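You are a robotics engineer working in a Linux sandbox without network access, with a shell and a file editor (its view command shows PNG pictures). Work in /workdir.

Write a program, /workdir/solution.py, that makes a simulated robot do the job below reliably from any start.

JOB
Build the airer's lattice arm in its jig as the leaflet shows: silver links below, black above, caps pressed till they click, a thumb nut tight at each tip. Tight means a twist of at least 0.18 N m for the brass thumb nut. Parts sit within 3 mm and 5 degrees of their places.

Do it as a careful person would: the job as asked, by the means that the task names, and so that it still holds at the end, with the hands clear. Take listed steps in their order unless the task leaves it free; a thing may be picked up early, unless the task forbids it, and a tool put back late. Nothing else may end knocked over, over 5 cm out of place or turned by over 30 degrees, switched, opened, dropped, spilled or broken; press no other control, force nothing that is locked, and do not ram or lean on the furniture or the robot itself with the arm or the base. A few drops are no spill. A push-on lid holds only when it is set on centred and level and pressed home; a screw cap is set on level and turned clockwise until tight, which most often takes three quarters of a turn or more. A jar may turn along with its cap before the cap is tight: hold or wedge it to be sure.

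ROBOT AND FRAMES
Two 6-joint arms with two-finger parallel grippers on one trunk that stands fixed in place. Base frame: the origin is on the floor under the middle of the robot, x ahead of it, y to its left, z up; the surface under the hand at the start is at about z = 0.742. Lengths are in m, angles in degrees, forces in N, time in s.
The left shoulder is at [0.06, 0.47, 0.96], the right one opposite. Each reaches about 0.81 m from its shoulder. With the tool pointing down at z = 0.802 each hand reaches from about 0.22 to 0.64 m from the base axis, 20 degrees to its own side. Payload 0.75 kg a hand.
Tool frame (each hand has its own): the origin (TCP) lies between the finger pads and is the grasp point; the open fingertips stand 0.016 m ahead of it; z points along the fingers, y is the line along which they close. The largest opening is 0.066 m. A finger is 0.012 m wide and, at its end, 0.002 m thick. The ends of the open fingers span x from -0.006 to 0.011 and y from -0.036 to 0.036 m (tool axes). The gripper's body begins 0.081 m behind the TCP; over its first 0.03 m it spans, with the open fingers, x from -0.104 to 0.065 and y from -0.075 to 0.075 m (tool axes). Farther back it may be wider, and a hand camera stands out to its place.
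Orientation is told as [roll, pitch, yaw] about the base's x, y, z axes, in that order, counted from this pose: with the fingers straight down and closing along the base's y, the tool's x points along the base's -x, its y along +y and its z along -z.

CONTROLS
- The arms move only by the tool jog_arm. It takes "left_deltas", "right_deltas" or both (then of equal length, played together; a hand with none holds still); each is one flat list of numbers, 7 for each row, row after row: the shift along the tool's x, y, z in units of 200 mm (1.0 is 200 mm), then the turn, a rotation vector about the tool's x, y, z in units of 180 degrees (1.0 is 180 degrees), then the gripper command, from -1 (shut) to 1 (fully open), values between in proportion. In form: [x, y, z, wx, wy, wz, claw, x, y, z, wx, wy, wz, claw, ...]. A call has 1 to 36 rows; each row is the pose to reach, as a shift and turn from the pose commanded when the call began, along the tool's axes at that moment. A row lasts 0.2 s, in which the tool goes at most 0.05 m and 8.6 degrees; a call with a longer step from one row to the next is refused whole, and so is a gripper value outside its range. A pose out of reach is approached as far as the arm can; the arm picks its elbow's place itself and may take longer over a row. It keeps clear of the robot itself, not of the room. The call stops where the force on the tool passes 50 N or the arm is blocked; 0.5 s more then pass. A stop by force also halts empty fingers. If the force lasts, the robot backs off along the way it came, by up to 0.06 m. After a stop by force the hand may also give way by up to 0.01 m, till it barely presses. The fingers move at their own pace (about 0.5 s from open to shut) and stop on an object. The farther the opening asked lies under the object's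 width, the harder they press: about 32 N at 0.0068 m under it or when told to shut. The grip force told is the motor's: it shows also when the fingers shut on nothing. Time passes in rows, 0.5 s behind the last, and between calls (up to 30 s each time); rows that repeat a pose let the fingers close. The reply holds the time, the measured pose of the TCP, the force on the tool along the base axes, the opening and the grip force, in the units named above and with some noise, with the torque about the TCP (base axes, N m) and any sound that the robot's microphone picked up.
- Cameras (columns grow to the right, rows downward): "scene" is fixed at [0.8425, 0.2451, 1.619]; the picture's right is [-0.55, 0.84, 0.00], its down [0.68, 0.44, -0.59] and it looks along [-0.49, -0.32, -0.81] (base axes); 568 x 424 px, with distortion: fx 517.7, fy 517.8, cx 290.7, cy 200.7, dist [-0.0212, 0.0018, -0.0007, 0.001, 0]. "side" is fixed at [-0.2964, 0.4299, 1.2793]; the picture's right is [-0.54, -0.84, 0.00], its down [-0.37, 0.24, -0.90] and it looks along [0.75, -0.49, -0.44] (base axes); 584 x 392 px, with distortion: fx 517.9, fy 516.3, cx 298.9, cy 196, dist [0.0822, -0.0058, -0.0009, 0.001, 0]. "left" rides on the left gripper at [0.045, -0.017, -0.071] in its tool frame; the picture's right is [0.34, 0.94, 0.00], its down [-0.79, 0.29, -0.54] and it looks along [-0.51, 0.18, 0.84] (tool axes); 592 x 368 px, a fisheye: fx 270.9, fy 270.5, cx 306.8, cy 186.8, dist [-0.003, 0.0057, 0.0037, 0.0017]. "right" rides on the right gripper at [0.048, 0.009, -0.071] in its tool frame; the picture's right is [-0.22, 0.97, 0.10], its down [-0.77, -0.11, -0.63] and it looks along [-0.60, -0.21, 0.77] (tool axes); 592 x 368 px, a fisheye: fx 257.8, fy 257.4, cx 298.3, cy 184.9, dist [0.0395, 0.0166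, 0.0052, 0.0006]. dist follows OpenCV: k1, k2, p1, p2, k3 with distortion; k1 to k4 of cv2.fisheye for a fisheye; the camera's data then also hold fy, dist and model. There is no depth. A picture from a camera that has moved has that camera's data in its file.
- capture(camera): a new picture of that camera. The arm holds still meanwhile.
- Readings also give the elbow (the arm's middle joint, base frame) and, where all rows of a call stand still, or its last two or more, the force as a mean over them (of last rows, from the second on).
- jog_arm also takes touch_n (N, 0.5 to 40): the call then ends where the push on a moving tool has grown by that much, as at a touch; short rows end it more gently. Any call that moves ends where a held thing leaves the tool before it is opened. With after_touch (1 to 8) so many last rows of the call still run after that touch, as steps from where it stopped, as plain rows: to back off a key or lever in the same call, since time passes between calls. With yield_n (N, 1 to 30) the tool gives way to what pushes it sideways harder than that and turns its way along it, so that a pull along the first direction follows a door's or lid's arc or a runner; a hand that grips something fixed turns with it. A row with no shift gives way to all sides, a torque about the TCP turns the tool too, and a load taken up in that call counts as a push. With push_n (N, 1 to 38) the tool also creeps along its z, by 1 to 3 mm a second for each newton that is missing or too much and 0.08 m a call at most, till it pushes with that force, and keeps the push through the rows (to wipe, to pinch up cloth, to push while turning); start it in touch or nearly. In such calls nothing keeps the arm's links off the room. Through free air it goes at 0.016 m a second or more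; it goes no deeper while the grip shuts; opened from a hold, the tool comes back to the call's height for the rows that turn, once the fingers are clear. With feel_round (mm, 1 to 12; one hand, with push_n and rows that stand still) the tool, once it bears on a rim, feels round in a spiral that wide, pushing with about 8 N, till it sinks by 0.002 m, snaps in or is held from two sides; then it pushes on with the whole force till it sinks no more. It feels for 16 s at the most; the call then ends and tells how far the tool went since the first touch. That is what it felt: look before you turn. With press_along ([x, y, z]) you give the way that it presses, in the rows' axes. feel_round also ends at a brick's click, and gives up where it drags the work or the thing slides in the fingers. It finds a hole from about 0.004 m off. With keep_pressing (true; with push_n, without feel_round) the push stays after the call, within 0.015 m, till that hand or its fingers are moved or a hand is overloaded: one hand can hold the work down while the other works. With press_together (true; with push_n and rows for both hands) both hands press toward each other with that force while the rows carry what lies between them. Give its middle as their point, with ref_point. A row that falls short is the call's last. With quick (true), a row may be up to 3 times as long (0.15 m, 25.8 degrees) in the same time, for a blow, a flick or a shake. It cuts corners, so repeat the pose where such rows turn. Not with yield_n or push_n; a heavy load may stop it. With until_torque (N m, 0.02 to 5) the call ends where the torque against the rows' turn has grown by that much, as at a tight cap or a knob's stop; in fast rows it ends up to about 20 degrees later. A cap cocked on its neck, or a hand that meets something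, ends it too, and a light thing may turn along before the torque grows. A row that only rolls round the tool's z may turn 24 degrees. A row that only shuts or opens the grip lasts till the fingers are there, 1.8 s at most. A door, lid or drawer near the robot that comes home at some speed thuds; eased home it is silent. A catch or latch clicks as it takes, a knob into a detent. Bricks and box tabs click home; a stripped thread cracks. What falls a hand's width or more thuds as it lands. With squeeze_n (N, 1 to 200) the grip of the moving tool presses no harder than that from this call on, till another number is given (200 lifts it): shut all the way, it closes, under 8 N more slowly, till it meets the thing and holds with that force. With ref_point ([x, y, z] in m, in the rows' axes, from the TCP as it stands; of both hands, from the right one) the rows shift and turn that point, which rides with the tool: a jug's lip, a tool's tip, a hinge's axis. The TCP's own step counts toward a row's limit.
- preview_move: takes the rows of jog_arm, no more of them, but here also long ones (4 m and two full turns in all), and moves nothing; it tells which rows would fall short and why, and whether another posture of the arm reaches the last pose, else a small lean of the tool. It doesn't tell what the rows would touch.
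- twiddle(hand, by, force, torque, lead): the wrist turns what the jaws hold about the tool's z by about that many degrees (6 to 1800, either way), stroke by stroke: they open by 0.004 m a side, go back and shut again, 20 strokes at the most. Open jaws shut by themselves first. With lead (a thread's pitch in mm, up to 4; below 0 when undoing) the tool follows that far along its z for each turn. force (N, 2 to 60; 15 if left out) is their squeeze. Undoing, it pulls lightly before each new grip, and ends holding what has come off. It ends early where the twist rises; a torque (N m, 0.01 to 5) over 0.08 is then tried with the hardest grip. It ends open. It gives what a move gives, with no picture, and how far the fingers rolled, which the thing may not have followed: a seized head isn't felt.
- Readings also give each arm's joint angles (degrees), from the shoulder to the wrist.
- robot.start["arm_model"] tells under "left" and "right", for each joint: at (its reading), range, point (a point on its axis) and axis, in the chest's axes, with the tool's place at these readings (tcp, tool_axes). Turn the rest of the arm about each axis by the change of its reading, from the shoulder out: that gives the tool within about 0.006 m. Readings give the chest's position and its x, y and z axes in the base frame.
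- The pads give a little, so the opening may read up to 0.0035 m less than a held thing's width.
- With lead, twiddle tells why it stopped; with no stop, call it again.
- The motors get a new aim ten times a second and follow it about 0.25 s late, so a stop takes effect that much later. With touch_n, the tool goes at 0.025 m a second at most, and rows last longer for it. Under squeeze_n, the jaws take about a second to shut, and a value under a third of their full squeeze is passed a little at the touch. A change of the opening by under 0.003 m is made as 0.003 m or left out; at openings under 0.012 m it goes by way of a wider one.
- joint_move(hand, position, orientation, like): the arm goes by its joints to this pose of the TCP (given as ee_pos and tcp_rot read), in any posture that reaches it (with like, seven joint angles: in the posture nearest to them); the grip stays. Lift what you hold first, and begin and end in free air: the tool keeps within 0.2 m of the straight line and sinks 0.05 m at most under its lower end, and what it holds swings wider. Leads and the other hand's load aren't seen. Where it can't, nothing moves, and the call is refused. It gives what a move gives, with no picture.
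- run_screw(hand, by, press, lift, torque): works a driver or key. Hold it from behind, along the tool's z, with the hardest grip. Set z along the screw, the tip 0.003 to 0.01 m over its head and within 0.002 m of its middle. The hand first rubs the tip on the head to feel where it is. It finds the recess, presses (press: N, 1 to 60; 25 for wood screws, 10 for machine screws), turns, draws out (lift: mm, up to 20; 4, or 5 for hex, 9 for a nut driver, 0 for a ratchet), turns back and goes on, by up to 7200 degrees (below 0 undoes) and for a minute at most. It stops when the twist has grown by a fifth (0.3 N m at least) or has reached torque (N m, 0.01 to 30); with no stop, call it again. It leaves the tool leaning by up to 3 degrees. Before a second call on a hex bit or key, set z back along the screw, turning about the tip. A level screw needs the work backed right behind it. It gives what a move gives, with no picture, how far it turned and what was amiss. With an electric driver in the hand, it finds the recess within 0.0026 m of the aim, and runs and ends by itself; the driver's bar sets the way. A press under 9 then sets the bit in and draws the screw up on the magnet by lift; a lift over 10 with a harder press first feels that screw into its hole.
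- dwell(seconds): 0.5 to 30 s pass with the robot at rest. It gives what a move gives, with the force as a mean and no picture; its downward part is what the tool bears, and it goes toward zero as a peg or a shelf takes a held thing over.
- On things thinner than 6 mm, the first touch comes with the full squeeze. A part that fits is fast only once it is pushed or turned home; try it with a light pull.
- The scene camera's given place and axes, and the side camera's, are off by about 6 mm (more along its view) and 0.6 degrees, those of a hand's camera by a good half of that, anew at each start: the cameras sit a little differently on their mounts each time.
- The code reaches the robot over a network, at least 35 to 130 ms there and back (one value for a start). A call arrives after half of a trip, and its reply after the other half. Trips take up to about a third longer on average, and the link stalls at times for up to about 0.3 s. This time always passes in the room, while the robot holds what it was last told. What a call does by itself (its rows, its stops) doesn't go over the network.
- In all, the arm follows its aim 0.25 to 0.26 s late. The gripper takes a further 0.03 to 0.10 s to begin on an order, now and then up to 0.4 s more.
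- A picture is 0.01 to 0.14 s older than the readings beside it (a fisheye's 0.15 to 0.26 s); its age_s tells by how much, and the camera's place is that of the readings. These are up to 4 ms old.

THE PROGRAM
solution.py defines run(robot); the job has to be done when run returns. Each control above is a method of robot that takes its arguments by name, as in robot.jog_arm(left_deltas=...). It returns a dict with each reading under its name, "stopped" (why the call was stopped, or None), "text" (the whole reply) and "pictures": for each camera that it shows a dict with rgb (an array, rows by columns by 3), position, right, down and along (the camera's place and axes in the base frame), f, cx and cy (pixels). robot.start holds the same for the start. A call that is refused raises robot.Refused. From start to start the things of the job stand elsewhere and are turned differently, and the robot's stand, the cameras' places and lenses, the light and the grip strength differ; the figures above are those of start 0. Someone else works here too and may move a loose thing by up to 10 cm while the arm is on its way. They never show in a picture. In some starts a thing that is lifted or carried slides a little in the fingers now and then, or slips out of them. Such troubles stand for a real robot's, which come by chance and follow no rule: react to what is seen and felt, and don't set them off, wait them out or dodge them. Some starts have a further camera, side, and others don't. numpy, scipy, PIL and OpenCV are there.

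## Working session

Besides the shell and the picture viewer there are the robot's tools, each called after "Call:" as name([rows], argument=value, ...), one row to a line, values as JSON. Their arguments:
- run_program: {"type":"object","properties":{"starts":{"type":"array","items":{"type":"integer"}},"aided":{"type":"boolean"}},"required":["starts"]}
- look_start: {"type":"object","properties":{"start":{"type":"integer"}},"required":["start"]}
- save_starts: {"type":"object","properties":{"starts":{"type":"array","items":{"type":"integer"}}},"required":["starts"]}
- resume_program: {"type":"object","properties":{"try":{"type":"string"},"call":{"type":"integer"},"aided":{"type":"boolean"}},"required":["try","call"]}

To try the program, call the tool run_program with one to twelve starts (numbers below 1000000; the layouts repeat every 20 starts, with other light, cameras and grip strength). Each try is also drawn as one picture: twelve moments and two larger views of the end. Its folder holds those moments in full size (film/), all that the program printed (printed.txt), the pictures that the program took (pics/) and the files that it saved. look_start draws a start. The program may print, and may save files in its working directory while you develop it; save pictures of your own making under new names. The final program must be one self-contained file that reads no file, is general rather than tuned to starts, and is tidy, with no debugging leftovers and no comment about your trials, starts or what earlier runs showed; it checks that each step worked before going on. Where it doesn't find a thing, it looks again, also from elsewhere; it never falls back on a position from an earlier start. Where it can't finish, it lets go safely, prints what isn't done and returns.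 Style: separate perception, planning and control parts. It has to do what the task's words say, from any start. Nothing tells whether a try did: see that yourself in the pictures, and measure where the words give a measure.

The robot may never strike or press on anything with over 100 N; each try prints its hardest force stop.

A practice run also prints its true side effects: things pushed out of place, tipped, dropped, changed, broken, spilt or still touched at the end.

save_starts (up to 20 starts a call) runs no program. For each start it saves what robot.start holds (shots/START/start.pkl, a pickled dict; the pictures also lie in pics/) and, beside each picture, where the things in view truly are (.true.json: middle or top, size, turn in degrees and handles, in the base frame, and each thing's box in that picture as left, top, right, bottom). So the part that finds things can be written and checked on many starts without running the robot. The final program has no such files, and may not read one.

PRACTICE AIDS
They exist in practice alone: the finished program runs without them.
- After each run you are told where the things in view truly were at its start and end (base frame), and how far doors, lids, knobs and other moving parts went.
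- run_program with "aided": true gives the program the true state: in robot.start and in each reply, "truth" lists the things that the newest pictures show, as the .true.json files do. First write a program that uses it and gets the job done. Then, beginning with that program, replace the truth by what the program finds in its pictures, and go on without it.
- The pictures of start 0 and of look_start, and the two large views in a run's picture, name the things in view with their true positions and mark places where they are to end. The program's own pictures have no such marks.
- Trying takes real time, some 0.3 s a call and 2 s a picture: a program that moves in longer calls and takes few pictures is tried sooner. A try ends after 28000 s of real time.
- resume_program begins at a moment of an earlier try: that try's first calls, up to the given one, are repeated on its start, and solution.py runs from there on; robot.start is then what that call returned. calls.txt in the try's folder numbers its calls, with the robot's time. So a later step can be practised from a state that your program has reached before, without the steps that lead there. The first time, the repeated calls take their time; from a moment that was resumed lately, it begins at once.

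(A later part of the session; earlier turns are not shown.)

Call:
run_program(starts=[57,58,59,60,61,62,63,64,65,66,67,68])

```text
start 57: the program ran to its end; ended at 1642 s after 1173 calls; force stops 0; side effects: none; picture: runs/045_start57/film.png
truly, at the start (base frame, m): long silver link middle [0.444, 0.355, 0.764], turned 91.0 degrees; long silver link middle [0.4, 0.342, 0.764], turned 94.0 degrees; short silver link middle [0.359, 0.332, 0.765], turned 110.0 degrees; short silver link middle [0.313, 0.337, 0.765], turned 93.0 degrees; long black link middle [0.49, -0.27, 0.758], turned 99.0 degrees; long black link middle [0.439, -0.275, 0.758], turned 108.0 degrees; short black link middle [0.391, -0.268, 0.758], turned 112.0 degrees; short black link middle [0.341, -0.278, 0.758], turned 96.0 degrees; red pivot cap middle [0.287, 0.098, 0.749], turned -105.0 degrees; red pivot cap middle [0.3, 0.045, 0.749], turned 57.0 degrees; red pivot cap middle [0.306, -0.053, 0.749], turned 175.0 degrees; red pivot cap middle [0.278, -0.135, 0.738], turned -66.0 degrees; red pivot cap middle [0.344, 0.098, 0.749], turned 159.0 degrees; red pivot cap middle [0.346, 0.064, 0.749], turned 125.0 degrees; brass thumb nut middle [0.339, 0.222, 0.749], turned 59.0 degrees; red pivot cap middle [0.323, 0.018, 0.749], turned -128.0 degrees
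truly, at the end (base frame, m): long silver link middle [0.449, 0.098, 0.771], turned 132.0 degrees; long silver link middle [0.454, -0.026, 0.771], turned 132.0 degrees; short silver link middle [0.432, -0.12, 0.773], turned 132.0 degrees; short silver link middle [0.472, 0.191, 0.773], turned -49.0 degrees; long black link middle [0.449, 0.098, 0.772], turned 52.0 degrees; long black link middle [0.454, -0.026, 0.772], turned 52.0 degrees; short black link middle [0.483, -0.118, 0.772], turned 52.0 degrees; short black link middle [0.42, 0.19, 0.772], turned 51.0 degrees; red pivot cap middle [0.498, 0.161, 0.781], turned -1.0 degrees; red pivot cap middle [0.504, 0.038, 0.781], turned 70.0 degrees; red pivot cap middle [0.454, -0.026, 0.781], turned 156.0 degrees; red pivot cap middle [0.405, -0.09, 0.781], turned -19.0 degrees; red pivot cap middle [0.395, 0.158, 0.781], turned 83.0 degrees; red pivot cap middle [0.449, 0.098, 0.781], turned 49.0 degrees; brass thumb nut middle [0.445, 0.222, 0.78], turned 85.0 degrees; red pivot cap middle [0.4, 0.034, 0.781], turned 156.0 degrees
The lattice arm is built: 8 links seated, 8 caps clicked, 2 thumb nuts tight.

start 58: the program ran to its end; ended at 1672 s after 1251 calls; force stops 0; side effects: none; picture: runs/045_start58/film.png
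truly, at the start (base frame, m): long silver link middle [0.513, 0.214, 0.78], turned 99.0 degrees; long silver link middle [0.474, 0.235, 0.78], turned 90.0 degrees; short silver link middle [0.432, 0.225, 0.781], turned 87.0 degrees; short silver link middle [0.378, 0.229, 0.781], turned 63.0 degrees; long black link middle [0.505, -0.368, 0.775], turned -101.0 degrees; long black link middle [0.452, -0.366, 0.775], turned -99.0 degrees; short black link middle [0.404, -0.364, 0.775], turned 93.0 degrees; short black link middle [0.364, -0.363, 0.775], turned -74.0 degrees; red pivot cap middle [0.337, 0.062, 0.766], turned 35.0 degrees; red pivot cap middle [0.339, -0.034, 0.766], turned -56.0 degrees; red pivot cap middle [0.309, -0.1, 0.755], turned 133.0 degrees; red pivot cap middle [0.302, -0.216, 0.755], turned -33.0 degrees; red pivot cap middle [0.356, -0.007, 0.766], turned -128.0 degrees; red pivot cap middle [0.378, -0.037, 0.766], turned 123.0 degrees; brass thumb nut middle [0.371, 0.095, 0.766], turned 165.0 degrees; red pivot cap middle [0.379, -0.097, 0.766], turned -4.0 degrees
truly, at the end (base frame, m): long silver link middle [0.492, -0.017, 0.786], turned 128.0 degrees; long silver link middle [0.489, -0.127, 0.786], turned 128.0 degrees; short silver link middle [0.463, -0.209, 0.787], turned 127.0 degrees; short silver link middle [0.519, 0.065, 0.787], turned -52.0 degrees; long black link middle [0.489, -0.127, 0.786], turned -132.0 degrees; long black link middle [0.492, -0.017, 0.786], turned -132.0 degrees; short black link middle [0.472, 0.067, 0.786], turned 47.0 degrees; short black link middle [0.509, -0.211, 0.786], turned -133.0 degrees; red pivot cap middle [0.541, 0.036, 0.795], turned 49.0 degrees; red pivot cap middle [0.492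, -0.017, 0.795], turned -72.0 degrees; red pivot cap middle [0.489, -0.127, 0.795], turned 158.0 degrees; red pivot cap middle [0.441, -0.18, 0.795], turned -23.0 degrees; red pivot cap middle [0.448, 0.04, 0.795], turned -68.0 degrees; red pivot cap middle [0.537, -0.073, 0.795], turned 108.0 degrees; brass thumb nut middle [0.497, 0.093, 0.794], turned 90.0 degrees; red pivot cap middle [0.445, -0.071, 0.795], turned -16.0 degrees
The lattice arm is built: 8 links seated, 8 caps clicked, 2 thumb nuts tight.

start 59: the program ran to its end; ended at 1646 s after 1158 calls; force stops 0; side effects: none; picture: runs/045_start59/film.png
truly, at the start (base frame, m): long silver link middle [0.495, 0.248, 0.769], turned 72.0 degrees; long silver link middle [0.434, 0.252, 0.769], turned 89.0 degrees; short silver link middle [0.396, 0.253, 0.771], turned -82.0 degrees; short silver link middle [0.338, 0.254, 0.771], turned 89.0 degrees; long black link middle [0.463, -0.379, 0.764], turned 94.0 degrees; long black link middle [0.419, -0.38, 0.764], turned 83.0 degrees; short black link middle [0.373, -0.382, 0.764], turned -102.0 degrees; short black link middle [0.325, -0.377, 0.764], turned -106.0 degrees; red pivot cap middle [0.305, 0.092, 0.755], turned -24.0 degrees; red pivot cap middle [0.266, -0.074, 0.743], turned 70.0 degrees; red pivot cap middle [0.304, -0.099, 0.755], turned 168.0 degrees; red pivot cap middle [0.267, -0.159, 0.743], turned 94.0 degrees; red pivot cap middle [0.36, 0.104, 0.755], turned 6.0 degrees; red pivot cap middle [0.329, -0.003, 0.755], turned -1.0 degrees; brass thumb nut middle [0.317, 0.125, 0.755], turned 37.0 degrees; red pivot cap middle [0.34, -0.114, 0.755], turned -118.0 degrees
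truly, at the end (base frame, m): long silver link middle [0.45, -0.125, 0.777], turned -52.0 degrees; long silver link middle [0.453, -0.003, 0.777], turned 128.0 degrees; short silver link middle [0.422, -0.216, 0.778], turned 128.0 degrees; short silver link middle [0.481, 0.087, 0.778], turned -52.0 degrees; long black link middle [0.45, -0.125, 0.777], turned 48.0 degrees; long black link middle [0.453, -0.003, 0.777], turned 48.0 degrees; short black link middle [0.429, 0.089, 0.777], turned 48.0 degrees; short black link middle [0.473, -0.217, 0.777], turned -132.0 degrees; red pivot cap middle [0.403, 0.059, 0.786], turned -99.0 degrees; red pivot cap middle [0.502, -0.065, 0.786], turned 87.0 degrees; red pivot cap middle [0.401, -0.063, 0.786], turned 162.0 degrees; red pivot cap middle [0.398, -0.185, 0.786], turned 128.0 degrees; red pivot cap middle [0.506, 0.056, 0.786], turned 4.0 degrees; red pivot cap middle [0.453, -0.003, 0.786], turned -17.0 degrees; brass thumb nut middle [0.457, 0.119, 0.785], turned 108.0 degrees; red pivot cap middle [0.45, -0.125, 0.786], turned -135.0 degrees
The lattice arm is built: 8 links seated, 8 caps clicked, 2 thumb nuts tight.

start 60: the program ran to its end; ended at 1634 s after 1148 calls; force stops 0; side effects: none; picture: runs/045_start60/film.png
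truly, at the start (base frame, m): long silver link middle [0.459, 0.272, 0.773], turned 99.0 degrees; long silver link middle [0.427, 0.278, 0.773], turned 100.0 degrees; short silver link middle [0.371, 0.268, 0.775], turned 57.0 degrees; short silver link middle [0.318, 0.274, 0.775], turned -93.0 degrees; long black link middle [0.49, -0.329, 0.769], turned 99.0 degrees; long black link middle [0.441, -0.324, 0.769], turned 92.0 degrees; short black link middle [0.396, -0.327, 0.769], turned -69.0 degrees; short black link middle [0.346, -0.329, 0.769], turned -104.0 degrees; red pivot cap middle [0.305, 0.079, 0.759], turned -165.0 degrees; red pivot cap middle [0.272, -0.043, 0.748], turned 62.0 degrees; red pivot cap middle [0.309, -0.052, 0.759], turned -50.0 degrees; red pivot cap middle [0.323, -0.123, 0.759], turned -29.0 degrees; red pivot cap middle [0.342, 0.038, 0.759], turned 68.0 degrees; red pivot cap middle [0.366, 0.012, 0.759], turned 56.0 degrees; brass thumb nut middle [0.29, 0.167, 0.759], turned 177.0 degrees; red pivot cap middle [0.344, -0.064, 0.759], turned -175.0 degrees
truly, at the end (base frame, m): long silver link middle [0.461, -0.083, 0.78], turned 132.0 degrees; long silver link middle [0.456, 0.031, 0.78], turned 132.0 degrees; short silver link middle [0.477, 0.117, 0.781], turned -49.0 degrees; short silver link middle [0.44, -0.169, 0.781], turned 131.0 degrees; long black link middle [0.461, -0.083, 0.78], turned 52.0 degrees; long black link middle [0.456, 0.03, 0.78], turned 52.0 degrees; short black link middle [0.43, 0.116, 0.78], turned -128.0 degrees; short black link middle [0.487, -0.168, 0.78], turned -129.0 degrees; red pivot cap middle [0.502, 0.089, 0.789], turned 160.0 degrees; red pivot cap middle [0.506, -0.024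, 0.789], turned -59.0 degrees; red pivot cap middle [0.411, -0.028, 0.789], turned -61.0 degrees; red pivot cap middle [0.415, -0.141, 0.789], turned -50.0 degrees; red pivot cap middle [0.407, 0.086, 0.789], turned -10.0 degrees; red pivot cap middle [0.456, 0.031, 0.789], turned 75.0 degrees; brass thumb nut middle [0.453, 0.145, 0.788], turned 9.0 degrees; red pivot cap middle [0.461, -0.083, 0.789], turned 164.0 degrees
The lattice arm is built: 8 links seated, 8 caps clicked, 2 thumb nuts tight.

start 61: the program ran to its end; ended at 1711 s after 1270 calls; force stops 0; side effects: none; picture: runs/045_start61/film.png
truly, at the start (base frame, m): long silver link middle [0.532, 0.322, 0.78], turned 112.0 degrees; long silver link middle [0.472, 0.323, 0.78], turned 109.0 degrees; short silver link middle [0.403, 0.317, 0.781], turned -90.0 degrees; short silver link middle [0.372, 0.309, 0.781], turned 94.0 degrees; long black link middle [0.554, -0.282, 0.775], turned -99.0 degrees; long black link middle [0.511, -0.289, 0.775], turned -103.0 degrees; short black link middle [0.462, -0.286, 0.775], turned -91.0 degrees; short black link middle [0.415, -0.288, 0.775], turned 119.0 degrees; red pivot cap middle [0.326, 0.091, 0.754], turned 100.0 degrees; red pivot cap middle [0.374, 0.059, 0.765], turned 123.0 degrees; red pivot cap middle [0.368, -0.048, 0.765], turned -152.0 degrees; red pivot cap middle [0.361, -0.086, 0.765], turned -93.0 degrees; red pivot cap middle [0.409, 0.129, 0.765], turned -113.0 degrees; red pivot cap middle [0.377, 0.023, 0.765], turned -8.0 degrees; brass thumb nut middle [0.357, 0.227, 0.765], turned 35.0 degrees; red pivot cap middle [0.414, -0.022, 0.765], turned 94.0 degrees
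truly, at the end (base frame, m): long silver link middle [0.52, -0.041, 0.786], turned 134.0 degrees; long silver link middle [0.512, 0.076, 0.786], turned 134.0 degrees; short silver link middle [0.501, -0.129, 0.787], turned 133.0 degrees; short silver link middle [0.531, 0.164, 0.787], turned -47.0 degrees; long black link middle [0.512, 0.075, 0.786], turned -126.0 degrees; long black link middle [0.52, -0.04, 0.786], turned -126.0 degrees; short black link middle [0.483, 0.161, 0.786], turned -127.0 degrees; short black link middle [0.55, -0.126, 0.786], turned 53.0 degrees; red pivot cap middle [0.46, 0.13, 0.795], turned -20.0 degrees; red pivot cap middle [0.512, 0.076, 0.795], turned 137.0 degrees; red pivot cap middle [0.52, -0.041, 0.795], turned -153.0 degrees; red pivot cap middle [0.573, -0.096, 0.795], turned -97.0 degrees; red pivot cap middle [0.557, 0.136, 0.795], turned -111.0 degrees; red pivot cap middle [0.564, 0.021, 0.795], turned 8.0 degrees; brass thumb nut middle [0.505, 0.191, 0.794], turned 43.0 degrees; red pivot cap middle [0.468, 0.014, 0.795], turned 92.0 degrees
The lattice arm is built: 8 links seated, 8 caps clicked, 2 thumb nuts tight.

start 62: the program ran to its end; ended at 1739 s after 1209 calls; force stops 0; side effects: none; picture: runs/045_start62/film.png
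truly, at the start (base frame, m): long silver link middle [0.468, 0.298, 0.781], turned 96.0 degrees; long silver link middle [0.418, 0.304, 0.781], turned 102.0 degrees; short silver link middle [0.377, 0.279, 0.782], turned -87.0 degrees; short silver link middle [0.328, 0.292, 0.782], turned -81.0 degrees; long black link middle [0.531, -0.292, 0.776], turned 97.0 degrees; long black link middle [0.482, -0.3, 0.776], turned -79.0 degrees; short black link middle [0.442, -0.3, 0.776], turned -73.0 degrees; short black link middle [0.386, -0.313, 0.776], turned -72.0 degrees; red pivot cap middle [0.281, 0.11, 0.754], turned 18.0 degrees; red pivot cap middle [0.327, -0.014, 0.766], turned 125.0 degrees; red pivot cap middle [0.304, -0.075, 0.754], turned -56.0 degrees; red pivot cap middle [0.312, -0.146, 0.754], turned -21.0 degrees; red pivot cap middle [0.331, 0.072, 0.766], turned 74.0 degrees; red pivot cap middle [0.351, -0.001, 0.766], turned 75.0 degrees; brass thumb nut middle [0.3, 0.191, 0.766], turned -30.0 degrees; red pivot cap middle [0.345, -0.036, 0.766], turned -73.0 degrees
truly, at the end (base frame, m): long silver link middle [0.492, -0.059, 0.787], turned 136.0 degrees; long silver link middle [0.479, 0.06, 0.787], turned 136.0 degrees; short silver link middle [0.476, -0.15, 0.789], turned 135.0 degrees; short silver link middle [0.494, 0.151, 0.789], turned -45.0 degrees; long black link middle [0.479, 0.06, 0.788], turned 56.0 degrees; long black link middle [0.492, -0.058, 0.788], turned -124.0 degrees; short black link middle [0.445, 0.147, 0.788], turned -124.0 degrees; short black link middle [0.525, -0.145, 0.788], turned -125.0 degrees; red pivot cap middle [0.522, 0.124, 0.797], turned -44.0 degrees; red pivot cap middle [0.535, 0.006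, 0.797], turned 139.0 degrees; red pivot cap middle [0.492, -0.059, 0.797], turned -42.0 degrees; red pivot cap middle [0.449, -0.123, 0.797], turned 5.0 degrees; red pivot cap middle [0.423, 0.114, 0.797], turned -3.0 degrees; red pivot cap middle [0.479, 0.06, 0.797], turned 150.0 degrees; brass thumb nut middle [0.467, 0.179, 0.796], turned -46.0 degrees; red pivot cap middle [0.436, -0.005, 0.797], turned -95.0 degrees
The lattice arm is built: 8 links seated, 8 caps clicked, 2 thumb nuts tight.

start 63: the program ran to its end; ended at 1779 s after 1257 calls; force stops 0; side effects: none; picture: runs/045_start63/film.png
truly, at the start (base frame, m): long silver link middle [0.525, 0.284, 0.769], turned 94.0 degrees; long silver link middle [0.479, 0.279, 0.769], turned 81.0 degrees; short silver link middle [0.434, 0.291, 0.77], turned 74.0 degrees; short silver link middle [0.366, 0.298, 0.77], turned -96.0 degrees; long black link middle [0.456, -0.334, 0.764], turned 67.0 degrees; long black link middle [0.403, -0.324, 0.764], turned 86.0 degrees; short black link middle [0.35, -0.321, 0.764], turned -76.0 degrees; short black link middle [0.309, -0.314, 0.764], turned -95.0 degrees; red pivot cap middle [0.32, 0.077, 0.755], turned -86.0 degrees; red pivot cap middle [0.296, 0.017, 0.755], turned -150.0 degrees; red pivot cap middle [0.291, -0.036, 0.755], turned 9.0 degrees; red pivot cap middle [0.261, -0.189, 0.744], turned 98.0 degrees; red pivot cap middle [0.38, 0.086, 0.755], turned 101.0 degrees; red pivot cap middle [0.351, 0.059, 0.755], turned -11.0 degrees; brass thumb nut middle [0.353, 0.128, 0.755], turned -86.0 degrees; red pivot cap middle [0.348, -0.094, 0.755], turned -150.0 degrees
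truly, at the end (base frame, m): long silver link middle [0.456, -0.077, 0.774], turned 124.0 degrees; long silver link middle [0.466, 0.033, 0.774], turned -56.0 degrees; short silver link middle [0.498, 0.113, 0.776], turned -56.0 degrees; short silver link middle [0.424, -0.157, 0.776], turned 123.0 degrees; long black link middle [0.466, 0.033, 0.775], turned 44.0 degrees; long black link middle [0.455, -0.077, 0.775], turned 44.0 degrees; short black link middle [0.47, -0.162, 0.775], turned -137.0 degrees; short black link middle [0.451, 0.118, 0.775], turned 44.0 degrees; red pivot cap middle [0.426, 0.093, 0.783], turned 4.0 degrees; red pivot cap middle [0.507, -0.026, 0.783], turned -178.0 degrees; red pivot cap middle [0.415, -0.017, 0.783], turned 9.0 degrees; red pivot cap middle [0.404, -0.127, 0.783], turned 167.0 degrees; red pivot cap middle [0.518, 0.083, 0.783], turned 113.0 degrees; red pivot cap middle [0.466, 0.033, 0.783], turned -10.0 degrees; brass thumb nut middle [0.478, 0.143, 0.782], turned 13.0 degrees; red pivot cap middle [0.456, -0.077, 0.783], turned -164.0 degrees
The lattice arm is built: 8 links seated, 8 caps clicked, 2 thumb nuts tight.

start 64: the program ran to its end; ended at 1676 s after 1277 calls; force stops 0; side effects: none; picture: runs/045_start64/film.png
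truly, at the start (base frame, m): long silver link middle [0.495, 0.275, 0.763], turned 111.0 degrees; long silver link middle [0.443, 0.289, 0.763], turned 102.0 degrees; short silver link middle [0.372, 0.281, 0.764], turned 96.0 degrees; short silver link middle [0.328, 0.273, 0.764], turned -104.0 degrees; long black link middle [0.528, -0.353, 0.758], turned -90.0 degrees; long black link middle [0.478, -0.355, 0.758], turned -92.0 degrees; short black link middle [0.43, -0.356, 0.758], turned -104.0 degrees; short black link middle [0.384, -0.359, 0.758], turned -108.0 degrees; red pivot cap middle [0.316, 0.102, 0.748], turned 18.0 degrees; red pivot cap middle [0.328, -0.033, 0.748], turned 159.0 degrees; red pivot cap middle [0.34, -0.076, 0.748], turned -8.0 degrees; red pivot cap middle [0.315, -0.181, 0.737], turned 113.0 degrees; red pivot cap middle [0.35, 0.088, 0.748], turned 104.0 degrees; red pivot cap middle [0.377, -0.035, 0.748], turned 83.0 degrees; brass thumb nut middle [0.354, 0.155, 0.748], turned -38.0 degrees; red pivot cap middle [0.371, -0.077, 0.748], turned -50.0 degrees
truly, at the end (base frame, m): long silver link middle [0.49, -0.096, 0.769], turned 134.0 degrees; long silver link middle [0.482, 0.02, 0.769], turned 134.0 degrees; short silver link middle [0.471, -0.184, 0.77], turned 133.0 degrees; short silver link middle [0.501, 0.108, 0.77], turned -47.0 degrees; long black link middle [0.482, 0.02, 0.769], turned -126.0 degrees; long black link middle [0.49, -0.096, 0.769], turned -126.0 degrees; short black link middle [0.452, 0.105, 0.769], turned -127.0 degrees; short black link middle [0.52, -0.182, 0.769], turned -127.0 degrees; red pivot cap middle [0.527, 0.08, 0.778], turned -3.0 degrees; red pivot cap middle [0.482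, 0.02, 0.778], turned -172.0 degrees; red pivot cap middle [0.438, -0.042, 0.778], turned -25.0 degrees; red pivot cap middle [0.542, -0.151, 0.778], turned 157.0 degrees; red pivot cap middle [0.429, 0.075, 0.778], turned 27.0 degrees; red pivot cap middle [0.534, -0.035, 0.778], turned 79.0 degrees; brass thumb nut middle [0.475, 0.135, 0.777], turned -66.0 degrees; red pivot cap middle [0.49, -0.096, 0.778], turned -53.0 degrees
The lattice arm is built: 8 links seated, 8 caps clicked, 2 thumb nuts tight.

start 65: the program ran to its end; ended at 1771 s after 1273 calls; force stops 0; side effects: none; picture: runs/045_start65/film.png
truly, at the start (base frame, m): long silver link middle [0.546, 0.312, 0.778], turned -102.0 degrees; long silver link middle [0.495, 0.325, 0.778], turned -117.0 degrees; short silver link middle [0.457, 0.327, 0.779], turned 63.0 degrees; short silver link middle [0.415, 0.327, 0.779], turned -112.0 degrees; long black link middle [0.503, -0.286, 0.773], turned -95.0 degrees; long black link middle [0.456, -0.287, 0.773], turned 86.0 degrees; short black link middle [0.412, -0.284, 0.773], turned 89.0 degrees; short black link middle [0.361, -0.276, 0.773], turned 90.0 degrees; red pivot cap middle [0.361, 0.101, 0.763], turned 120.0 degrees; red pivot cap middle [0.371, 0.058, 0.763], turned 75.0 degrees; red pivot cap middle [0.387, 0.023, 0.763], turned -26.0 degrees; red pivot cap middle [0.344, -0.112, 0.763], turned -137.0 degrees; red pivot cap middle [0.421, 0.112, 0.763], turned -164.0 degrees; red pivot cap middle [0.421, 0.062, 0.763], turned -31.0 degrees; brass thumb nut middle [0.418, 0.247, 0.763], turned -160.0 degrees; red pivot cap middle [0.409, -0.018, 0.763], turned -2.0 degrees
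truly, at the end (base frame, m): long silver link middle [0.504, -0.04, 0.783], turned -55.0 degrees; long silver link middle [0.513, 0.071, 0.783], turned 125.0 degrees; short silver link middle [0.544, 0.152, 0.784], turned -56.0 degrees; short silver link middle [0.474, -0.121, 0.784], turned 124.0 degrees; long black link middle [0.513, 0.071, 0.783], turned -135.0 degrees; long black link middle [0.504, -0.04, 0.783], turned 45.0 degrees; short black link middle [0.52, -0.125, 0.783], turned 45.0 degrees; short black link middle [0.498, 0.157, 0.783], turned -136.0 degrees; red pivot cap middle [0.472, 0.131, 0.792], turned -151.0 degrees; red pivot cap middle [0.555, 0.012, 0.792], turned 75.0 degrees; red pivot cap middle [0.462, 0.02, 0.792], turned -27.0 degrees; red pivot cap middle [0.453, -0.091, 0.792], turned -152.0 degrees; red pivot cap middle [0.565, 0.122, 0.792], turned -148.0 degrees; red pivot cap middle [0.513, 0.071, 0.792], turned -12.0 degrees; brass thumb nut middle [0.524, 0.182, 0.791], turned -137.0 degrees; red pivot cap middle [0.504, -0.04, 0.792], turned -21.0 degrees
The lattice arm is built: 8 links seated, 8 caps clicked, 2 thumb nuts tight.

start 66: the program ran to its end; ended at 1650 s after 1238 calls; force stops 0; side effects: none; picture: runs/045_start66/film.png
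truly, at the start (base frame, m): long silver link middle [0.464, 0.303, 0.772], turned 97.0 degrees; long silver link middle [0.393, 0.316, 0.772], turned 87.0 degrees; short silver link middle [0.358, 0.304, 0.773], turned -84.0 degrees; short silver link middle [0.321, 0.305, 0.773], turned 107.0 degrees; long black link middle [0.522, -0.313, 0.767], turned -76.0 degrees; long black link middle [0.471, -0.322, 0.767], turned -87.0 degrees; short black link middle [0.425, -0.329, 0.767], turned 107.0 degrees; short black link middle [0.378, -0.334, 0.767], turned -62.0 degrees; red pivot cap middle [0.268, 0.105, 0.747], turned -19.0 degrees; red pivot cap middle [0.282, -0.027, 0.747], turned -178.0 degrees; red pivot cap middle [0.329, -0.074, 0.758], turned -12.0 degrees; red pivot cap middle [0.339, -0.107, 0.758], turned -48.0 degrees; red pivot cap middle [0.34, 0.07, 0.758], turned -55.0 degrees; red pivot cap middle [0.327, -0.005, 0.758], turned -153.0 degrees; brass thumb nut middle [0.304, 0.158, 0.758], turned 4.0 degrees; red pivot cap middle [0.365, -0.06, 0.758], turned -50.0 degrees
truly, at the end (base frame, m): long silver link middle [0.457, 0.05, 0.777], turned 136.0 degrees; long silver link middle [0.47, -0.058, 0.777], turned 136.0 degrees; short silver link middle [0.456, -0.142, 0.779], turned 136.0 degrees; short silver link middle [0.472, 0.134, 0.779], turned -44.0 degrees; long black link middle [0.47, -0.058, 0.778], turned -123.0 degrees; long black link middle [0.458, 0.05, 0.778], turned -124.0 degrees; short black link middle [0.426, 0.129, 0.778], turned 56.0 degrees; short black link middle [0.501, -0.137, 0.778], turned 56.0 degrees; red pivot cap middle [0.497, 0.109, 0.786], turned -49.0 degrees; red pivot cap middle [0.509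, 0.001, 0.786], turned 157.0 degrees; red pivot cap middle [0.47, -0.058, 0.786], turned -13.0 degrees; red pivot cap middle [0.521, -0.108, 0.786], turned -51.0 degrees; red pivot cap middle [0.406, 0.099, 0.786], turned -117.0 degrees; red pivot cap middle [0.457, 0.05, 0.786], turned -142.0 degrees; brass thumb nut middle [0.446, 0.158, 0.785], turned -90.0 degrees; red pivot cap middle [0.419, -0.009, 0.786], turned -56.0 degrees
The lattice arm is built: 8 links seated, 8 caps clicked, 2 thumb nuts tight.

start 67: the program ran to its end; ended at 1868 s after 1267 calls; force stops 0; side effects: none; picture: runs/045_start67/film.png
truly, at the start (base frame, m): long silver link middle [0.504, 0.37, 0.767], turned 83.0 degrees; long silver link middle [0.451, 0.371, 0.767], turned 90.0 degrees; short silver link middle [0.393, 0.353, 0.768], turned 100.0 degrees; short silver link middle [0.35, 0.36, 0.768], turned 90.0 degrees; long black link middle [0.493, -0.236, 0.761], turned -84.0 degrees; long black link middle [0.445, -0.232, 0.761], turned -85.0 degrees; short black link middle [0.398, -0.229, 0.761], turned -60.0 degrees; short black link middle [0.353, -0.235, 0.761], turned 112.0 degrees; red pivot cap middle [0.298, 0.218, 0.741], turned -132.0 degrees; red pivot cap middle [0.313, 0.139, 0.752], turned -145.0 degrees; red pivot cap middle [0.295, 0.051, 0.741], turned -78.0 degrees; red pivot cap middle [0.347, -0.096, 0.752], turned -20.0 degrees; red pivot cap middle [0.363, 0.226, 0.752], turned -175.0 degrees; red pivot cap middle [0.375, 0.127, 0.752], turned -29.0 degrees; brass thumb nut middle [0.322, 0.255, 0.752], turned -117.0 degrees; red pivot cap middle [0.35, 0.014, 0.752], turned 111.0 degrees
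truly, at the end (base frame, m): long silver link middle [0.471, 0.125, 0.774], turned 130.0 degrees; long silver link middle [0.471, 0.004, 0.774], turned 130.0 degrees; short silver link middle [0.446, -0.086, 0.775], turned 129.0 degrees; short silver link middle [0.497, 0.215, 0.775], turned -50.0 degrees; long black link middle [0.471, 0.124, 0.774], turned -130.0 degrees; long black link middle [0.471, 0.005, 0.774], turned -130.0 degrees; short black link middle [0.496, -0.086, 0.774], turned -131.0 degrees; short black link middle [0.446, 0.215, 0.774], turned -129.0 degrees; red pivot cap middle [0.421, -0.056, 0.783], turned 173.0 degrees; red pivot cap middle [0.421, 0.185, 0.783], turned -41.0 degrees; red pivot cap middle [0.421, 0.065, 0.783], turned 156.0 degrees; red pivot cap middle [0.521, -0.056, 0.783], turned -36.0 degrees; red pivot cap middle [0.522, 0.185, 0.783], turned -87.0 degrees; red pivot cap middle [0.471, 0.125, 0.783], turned 65.0 degrees; brass thumb nut middle [0.472, 0.245, 0.782], turned 60.0 degrees; red pivot cap middle [0.522, 0.064, 0.783], turned 123.0 degrees
The lattice arm is built: 8 links seated, 8 caps clicked, 2 thumb nuts tight.

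start 68: the program ran to its end; ended at 1665 s after 1227 calls; force stops 0; side effects: none; picture: runs/045_start68/film.png
truly, at the start (base frame, m): long silver link middle [0.471, 0.304, 0.772], turned 103.0 degrees; long silver link middle [0.42, 0.285, 0.772], turned 100.0 degrees; short silver link middle [0.371, 0.279, 0.773], turned 90.0 degrees; short silver link middle [0.339, 0.282, 0.773], turned -89.0 degrees; long black link middle [0.549, -0.29, 0.767], turned -86.0 degrees; long black link middle [0.499, -0.3, 0.767], turned 90.0 degrees; short black link middle [0.448, -0.308, 0.767], turned 72.0 degrees; short black link middle [0.394, -0.315, 0.767], turned -107.0 degrees; red pivot cap middle [0.295, 0.044, 0.747], turned -154.0 degrees; red pivot cap middle [0.307, 0.008, 0.747], turned -4.0 degrees; red pivot cap middle [0.381, -0.072, 0.758], turned 160.0 degrees; red pivot cap middle [0.31, -0.067, 0.747], turned -173.0 degrees; red pivot cap middle [0.382, 0.08, 0.758], turned -177.0 degrees; red pivot cap middle [0.367, -0.013, 0.758], turned 110.0 degrees; brass thumb nut middle [0.313, 0.115, 0.758], turned 48.0 degrees; red pivot cap middle [0.363, -0.049, 0.758], turned 124.0 degrees
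truly, at the end (base frame, m): long silver link middle [0.496, -0.059, 0.778], turned 136.0 degrees; long silver link middle [0.483, 0.052, 0.778], turned 137.0 degrees; short silver link middle [0.497, 0.137, 0.779], turned -44.0 degrees; short silver link middle [0.482, -0.144, 0.779], turned 136.0 degrees; long black link middle [0.484, 0.052, 0.779], turned -124.0 degrees; long black link middle [0.496, -0.058, 0.779], turned 56.0 degrees; short black link middle [0.45, 0.133, 0.778], turned 56.0 degrees; short black link middle [0.529, -0.14, 0.778], turned -124.0 degrees; red pivot cap middle [0.43, 0.102, 0.787], turned 84.0 degrees; red pivot cap middle [0.483, 0.052, 0.787], turned -44.0 degrees; red pivot cap middle [0.549, -0.109, 0.787], turned 159.0 degrees; red pivot cap middle [0.496, -0.059, 0.787], turned -161.0 degrees; red pivot cap middle [0.523, 0.112, 0.787], turned 152.0 degrees; red pivot cap middle [0.536, 0.002, 0.787], turned 115.0 degrees; brass thumb nut middle [0.471, 0.163, 0.786], turned -107.0 degrees; red pivot cap middle [0.444, -0.009, 0.787], turned 126.0 degrees
The lattice arm is built: 8 links seated, 8 caps clicked, 2 thumb nuts tight.
```

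```bash
cd /workdir && cat t95.py && python t95.py runs/045_start5[7-9] runs/045_start6[0-2] && cp v/a.png v/e1.png && python t95.py runs/045_start6[3-8] && cp v/a.png v/e2.png; ls runs/045_start57; tail -5 runs/045_start57/calls.txt | cut -c1-300; for r in runs/045_*; do echo $r $(grep -c joint_move $r/calls.txt) $(cat $r/printed.txt); done
```

```text
import cv2,sys,glob,numpy as np
ims=[]
for r in sys.argv[1:]:
    im=cv2.imread(sorted(glob.glob(r+'/film/*.png'))[-1]); b,g,rr=[im[...,k].astype(float)+5 for k in range(3)]
    m=cv2.blur(np.float32((np.log(rr*b/g/g)>.7)&(rr>50)),(41,41))*cv2.blur(np.float32(np.log(b/rr)>.3),(41,41)); m=cv2.blur(m,(61,61))
    y,x=np.unravel_index(m.argmax(),m.shape)
    im=cv2.warpAffine(im,np.array([[1.9,0,200-1.9*x],[0,1.9,190-1.9*y]]),(400,380),flags=cv2.INTER_CUBIC); im=np.uint8(255*(im/255.)**.65)
    cv2.putText(im,r.split('/')[-1],(2,14),0,.5,(0,255,255)); ims.append(im)
while len(ims)%4: ims.append(ims[0]*0)
cv2.imwrite('v/a.png',np.vstack([np.hstack(ims[i:i+4]) for i in range(0,len(ims),4)]))
calls.txt
film
film.png
pics
printed.txt
solution.py
1169 1629.3 s jog_arm
1170 1631.3 s jog_arm
1171 1632.8 s jog_arm
1172 1640.6 s jog_arm
1173 1642.0 s jog_arm
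runs/045_start57 20 The lattice arm is built: 8 links seated, 8 caps clicked, 2 thumb nuts tight.
runs/045_start58 20 The lattice arm is built: 8 links seated, 8 caps clicked, 2 thumb nuts tight.
runs/045_start59 20 The lattice arm is built: 8 links seated, 8 caps clicked, 2 thumb nuts tight.
runs/045_start60 20 The lattice arm is built: 8 links seated, 8 caps clicked, 2 thumb nuts tight.
runs/045_start61 20 The lattice arm is built: 8 links seated, 8 caps clicked, 2 thumb nuts tight.
runs/045_start62 20 The lattice arm is built: 8 links seated, 8 caps clicked, 2 thumb nuts tight.
runs/045_start63 23 The lattice arm is built: 8 links seated, 8 caps clicked, 2 thumb nuts tight.
runs/045_start64 20 The lattice arm is built: 8 links seated, 8 caps clicked, 2 thumb nuts tight.
runs/045_start65 20 The lattice arm is built: 8 links seated, 8 caps clicked, 2 thumb nuts tight.
runs/045_start66 22 The lattice arm is built: 8 links seated, 8 caps clicked, 2 thumb nuts tight.
runs/045_start67 28 The lattice arm is built: 8 links seated, 8 caps clicked, 2 thumb nuts tight.
runs/045_start68 20 The lattice arm is built: 8 links seated, 8 caps clicked, 2 thumb nuts tight.
```

View /workdir/v/e1.png

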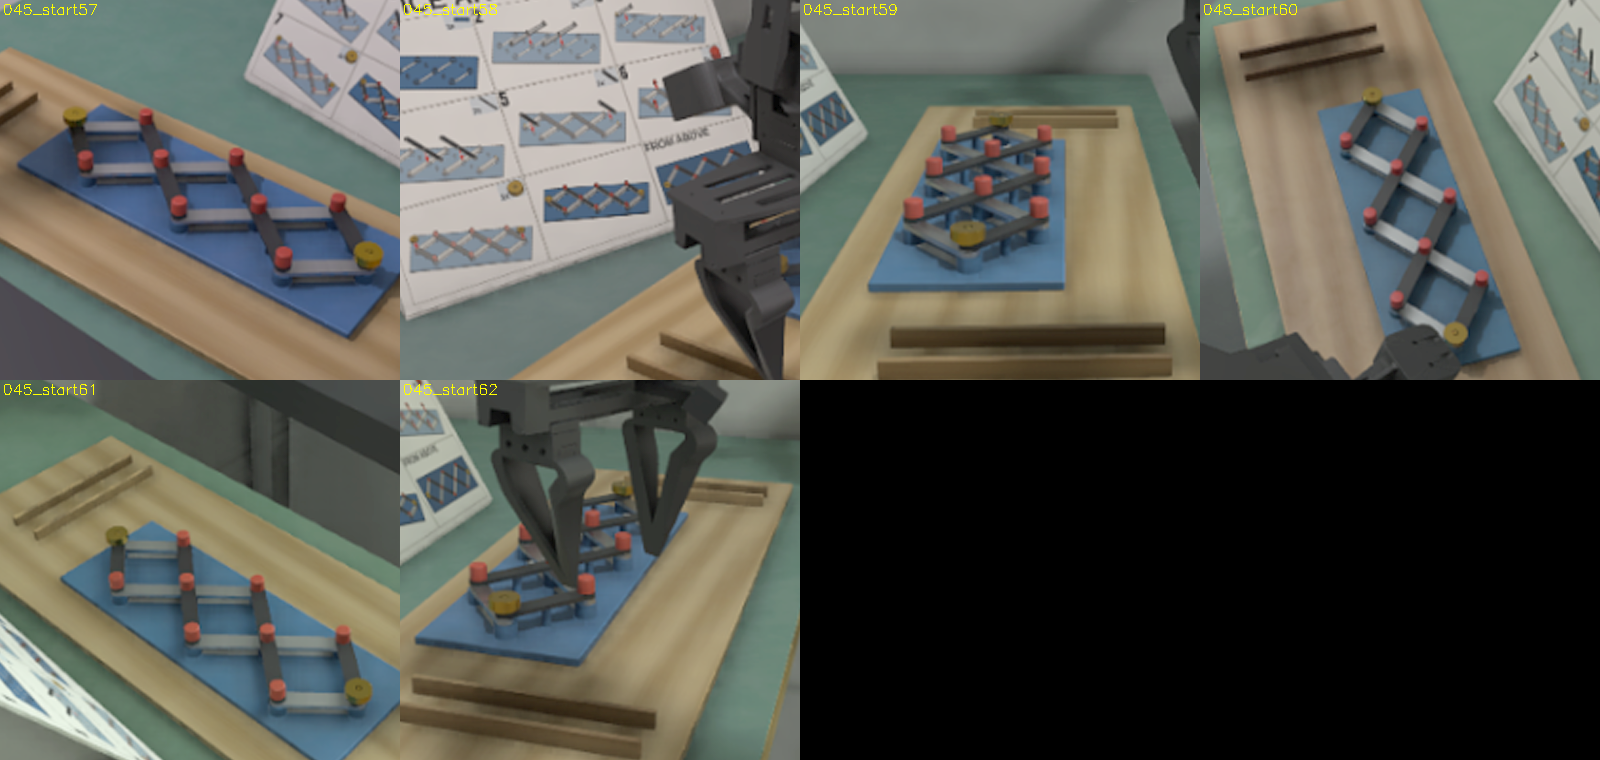

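View /workdir/v/e2.png

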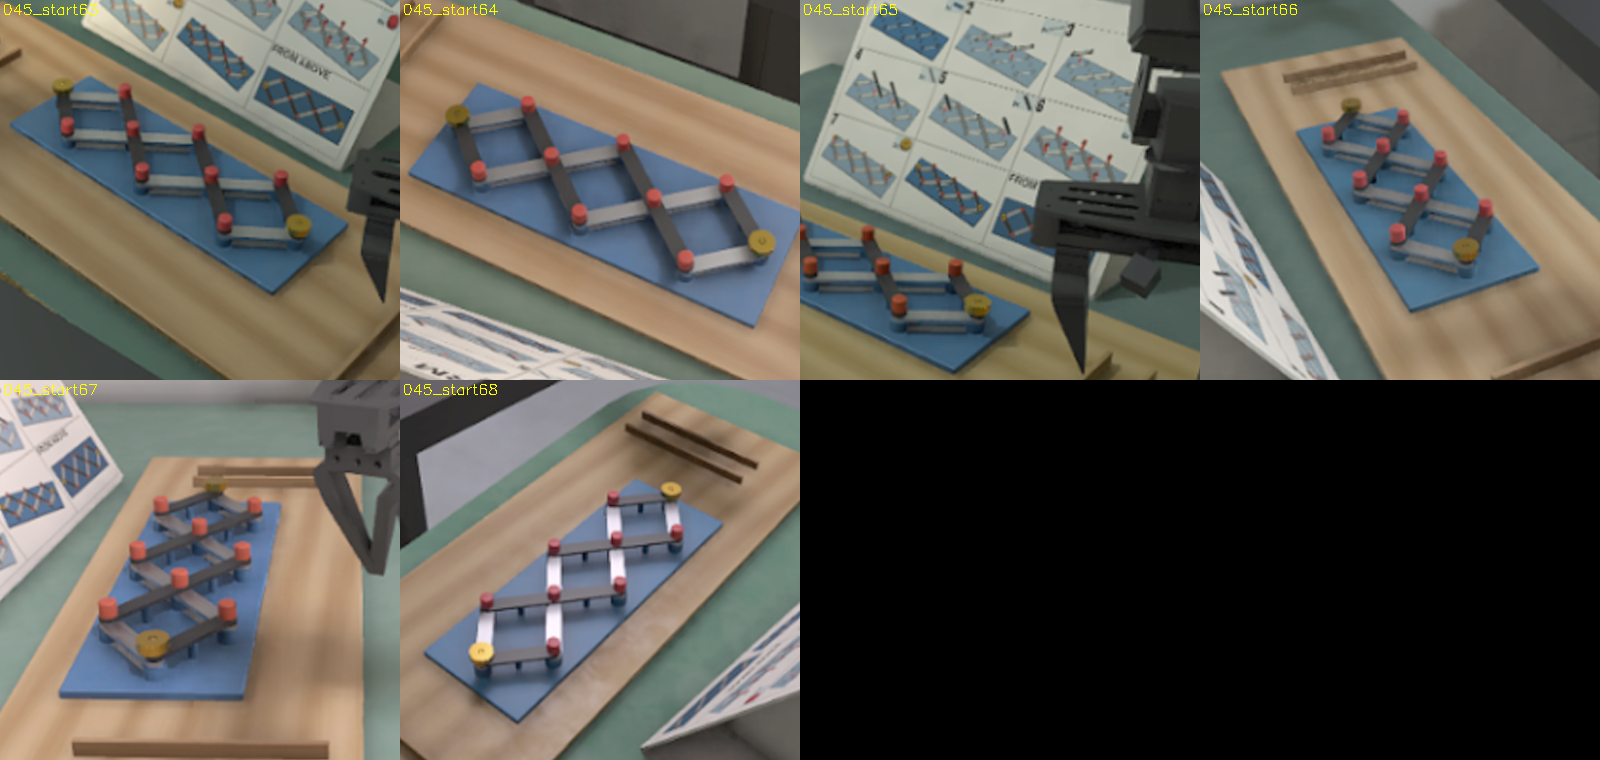

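```bash
cd /workdir && cat t91.py; for s in 63 66 67 57; do echo $s: $(grep joint_move runs/045_start$s/calls.txt | awk '{print $1}' | tr '\n' ' '); done; ls runs/045_start58/pics | tail -6; ls runs/045_start58/film
cat > t96.py <<'E'
import cv2,sys,glob,numpy as np
ims=[]
for r in sys.argv[1:]:
    f=sorted(glob.glob(r+'/pics/*.png'),key=lambda p:int(p.split('/')[-1].split('_')[0]))[-1]
    im=cv2.imread(f); im=np.uint8(255*(im/255.)**.7); cv2.putText(im,r.split('/')[-1]+' '+f.split('/')[-1],(2,14),0,.5,(0,255,255)); ims.append(im)
while len(ims)%3: ims.append(ims[0]*0)
ims=[cv2.resize(i,(592,368)) for i in ims]
cv2.imwrite('v/last.png',np.vstack([np.hstack(ims[i:i+3]) for i in range(0,len(ims),3)]))
E
python t96.py runs/045_start*
```

```text
import cv2,sys,glob,numpy as np
run,a,b=sys.argv[1],int(sys.argv[2]),int(sys.argv[3]); n=int(sys.argv[4]) if len(sys.argv)>4 else 4
fs=sorted(glob.glob(f'runs/{run}/pics/*.png'),key=lambda f:int(f.split('/')[-1].split('_')[0])); ims=[]
for f in fs:
    k=int(f.split('/')[-1].split('_')[0])
    if a<=k<=b:
        im=cv2.imread(f); im=np.uint8(255*(im/255.)**.7); w=1600//n; im=cv2.resize(im,(w,int(w*.62)),interpolation=cv2.INTER_AREA); cv2.putText(im,f.split('/')[-1][:-4],(2,14),0,.5,(0,255,255)); ims.append(im)
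while len(ims)%n: ims.append(ims[0]*0)
cv2.imwrite('v/a.png',np.vstack([np.hstack(ims[i:i+n]) for i in range(0,len(ims),n)]))
63: 1 3 7 21 35 70 74 98 142 146 182 235 271 307 311 348 352 390 442 486 618 892 1081
66: 1 3 7 21 39 172 176 221 225 262 302 344 390 394 439 443 489 493 542 668 893 1060
67: 1 3 7 21 35 41 50 98 102 193 197 245 293 297 341 345 382 419 479 483 487 494 502 506 510 773 879 1107
57: 1 3 7 21 35 70 74 159 163 203 243 247 294 298 336 377 420 666 806 1003
948_left.json
948_left.png
961_left.json
961_left.png
983_left.json
983_left.png
00_0s.png
01_56s.png
02_104s.png
03_170s.png
04_271s.png
05_374s.png
06_588s.png
07_769s.png
08_948s.png
09_1167s.png
10_1365s.png
11_1672s.png
```

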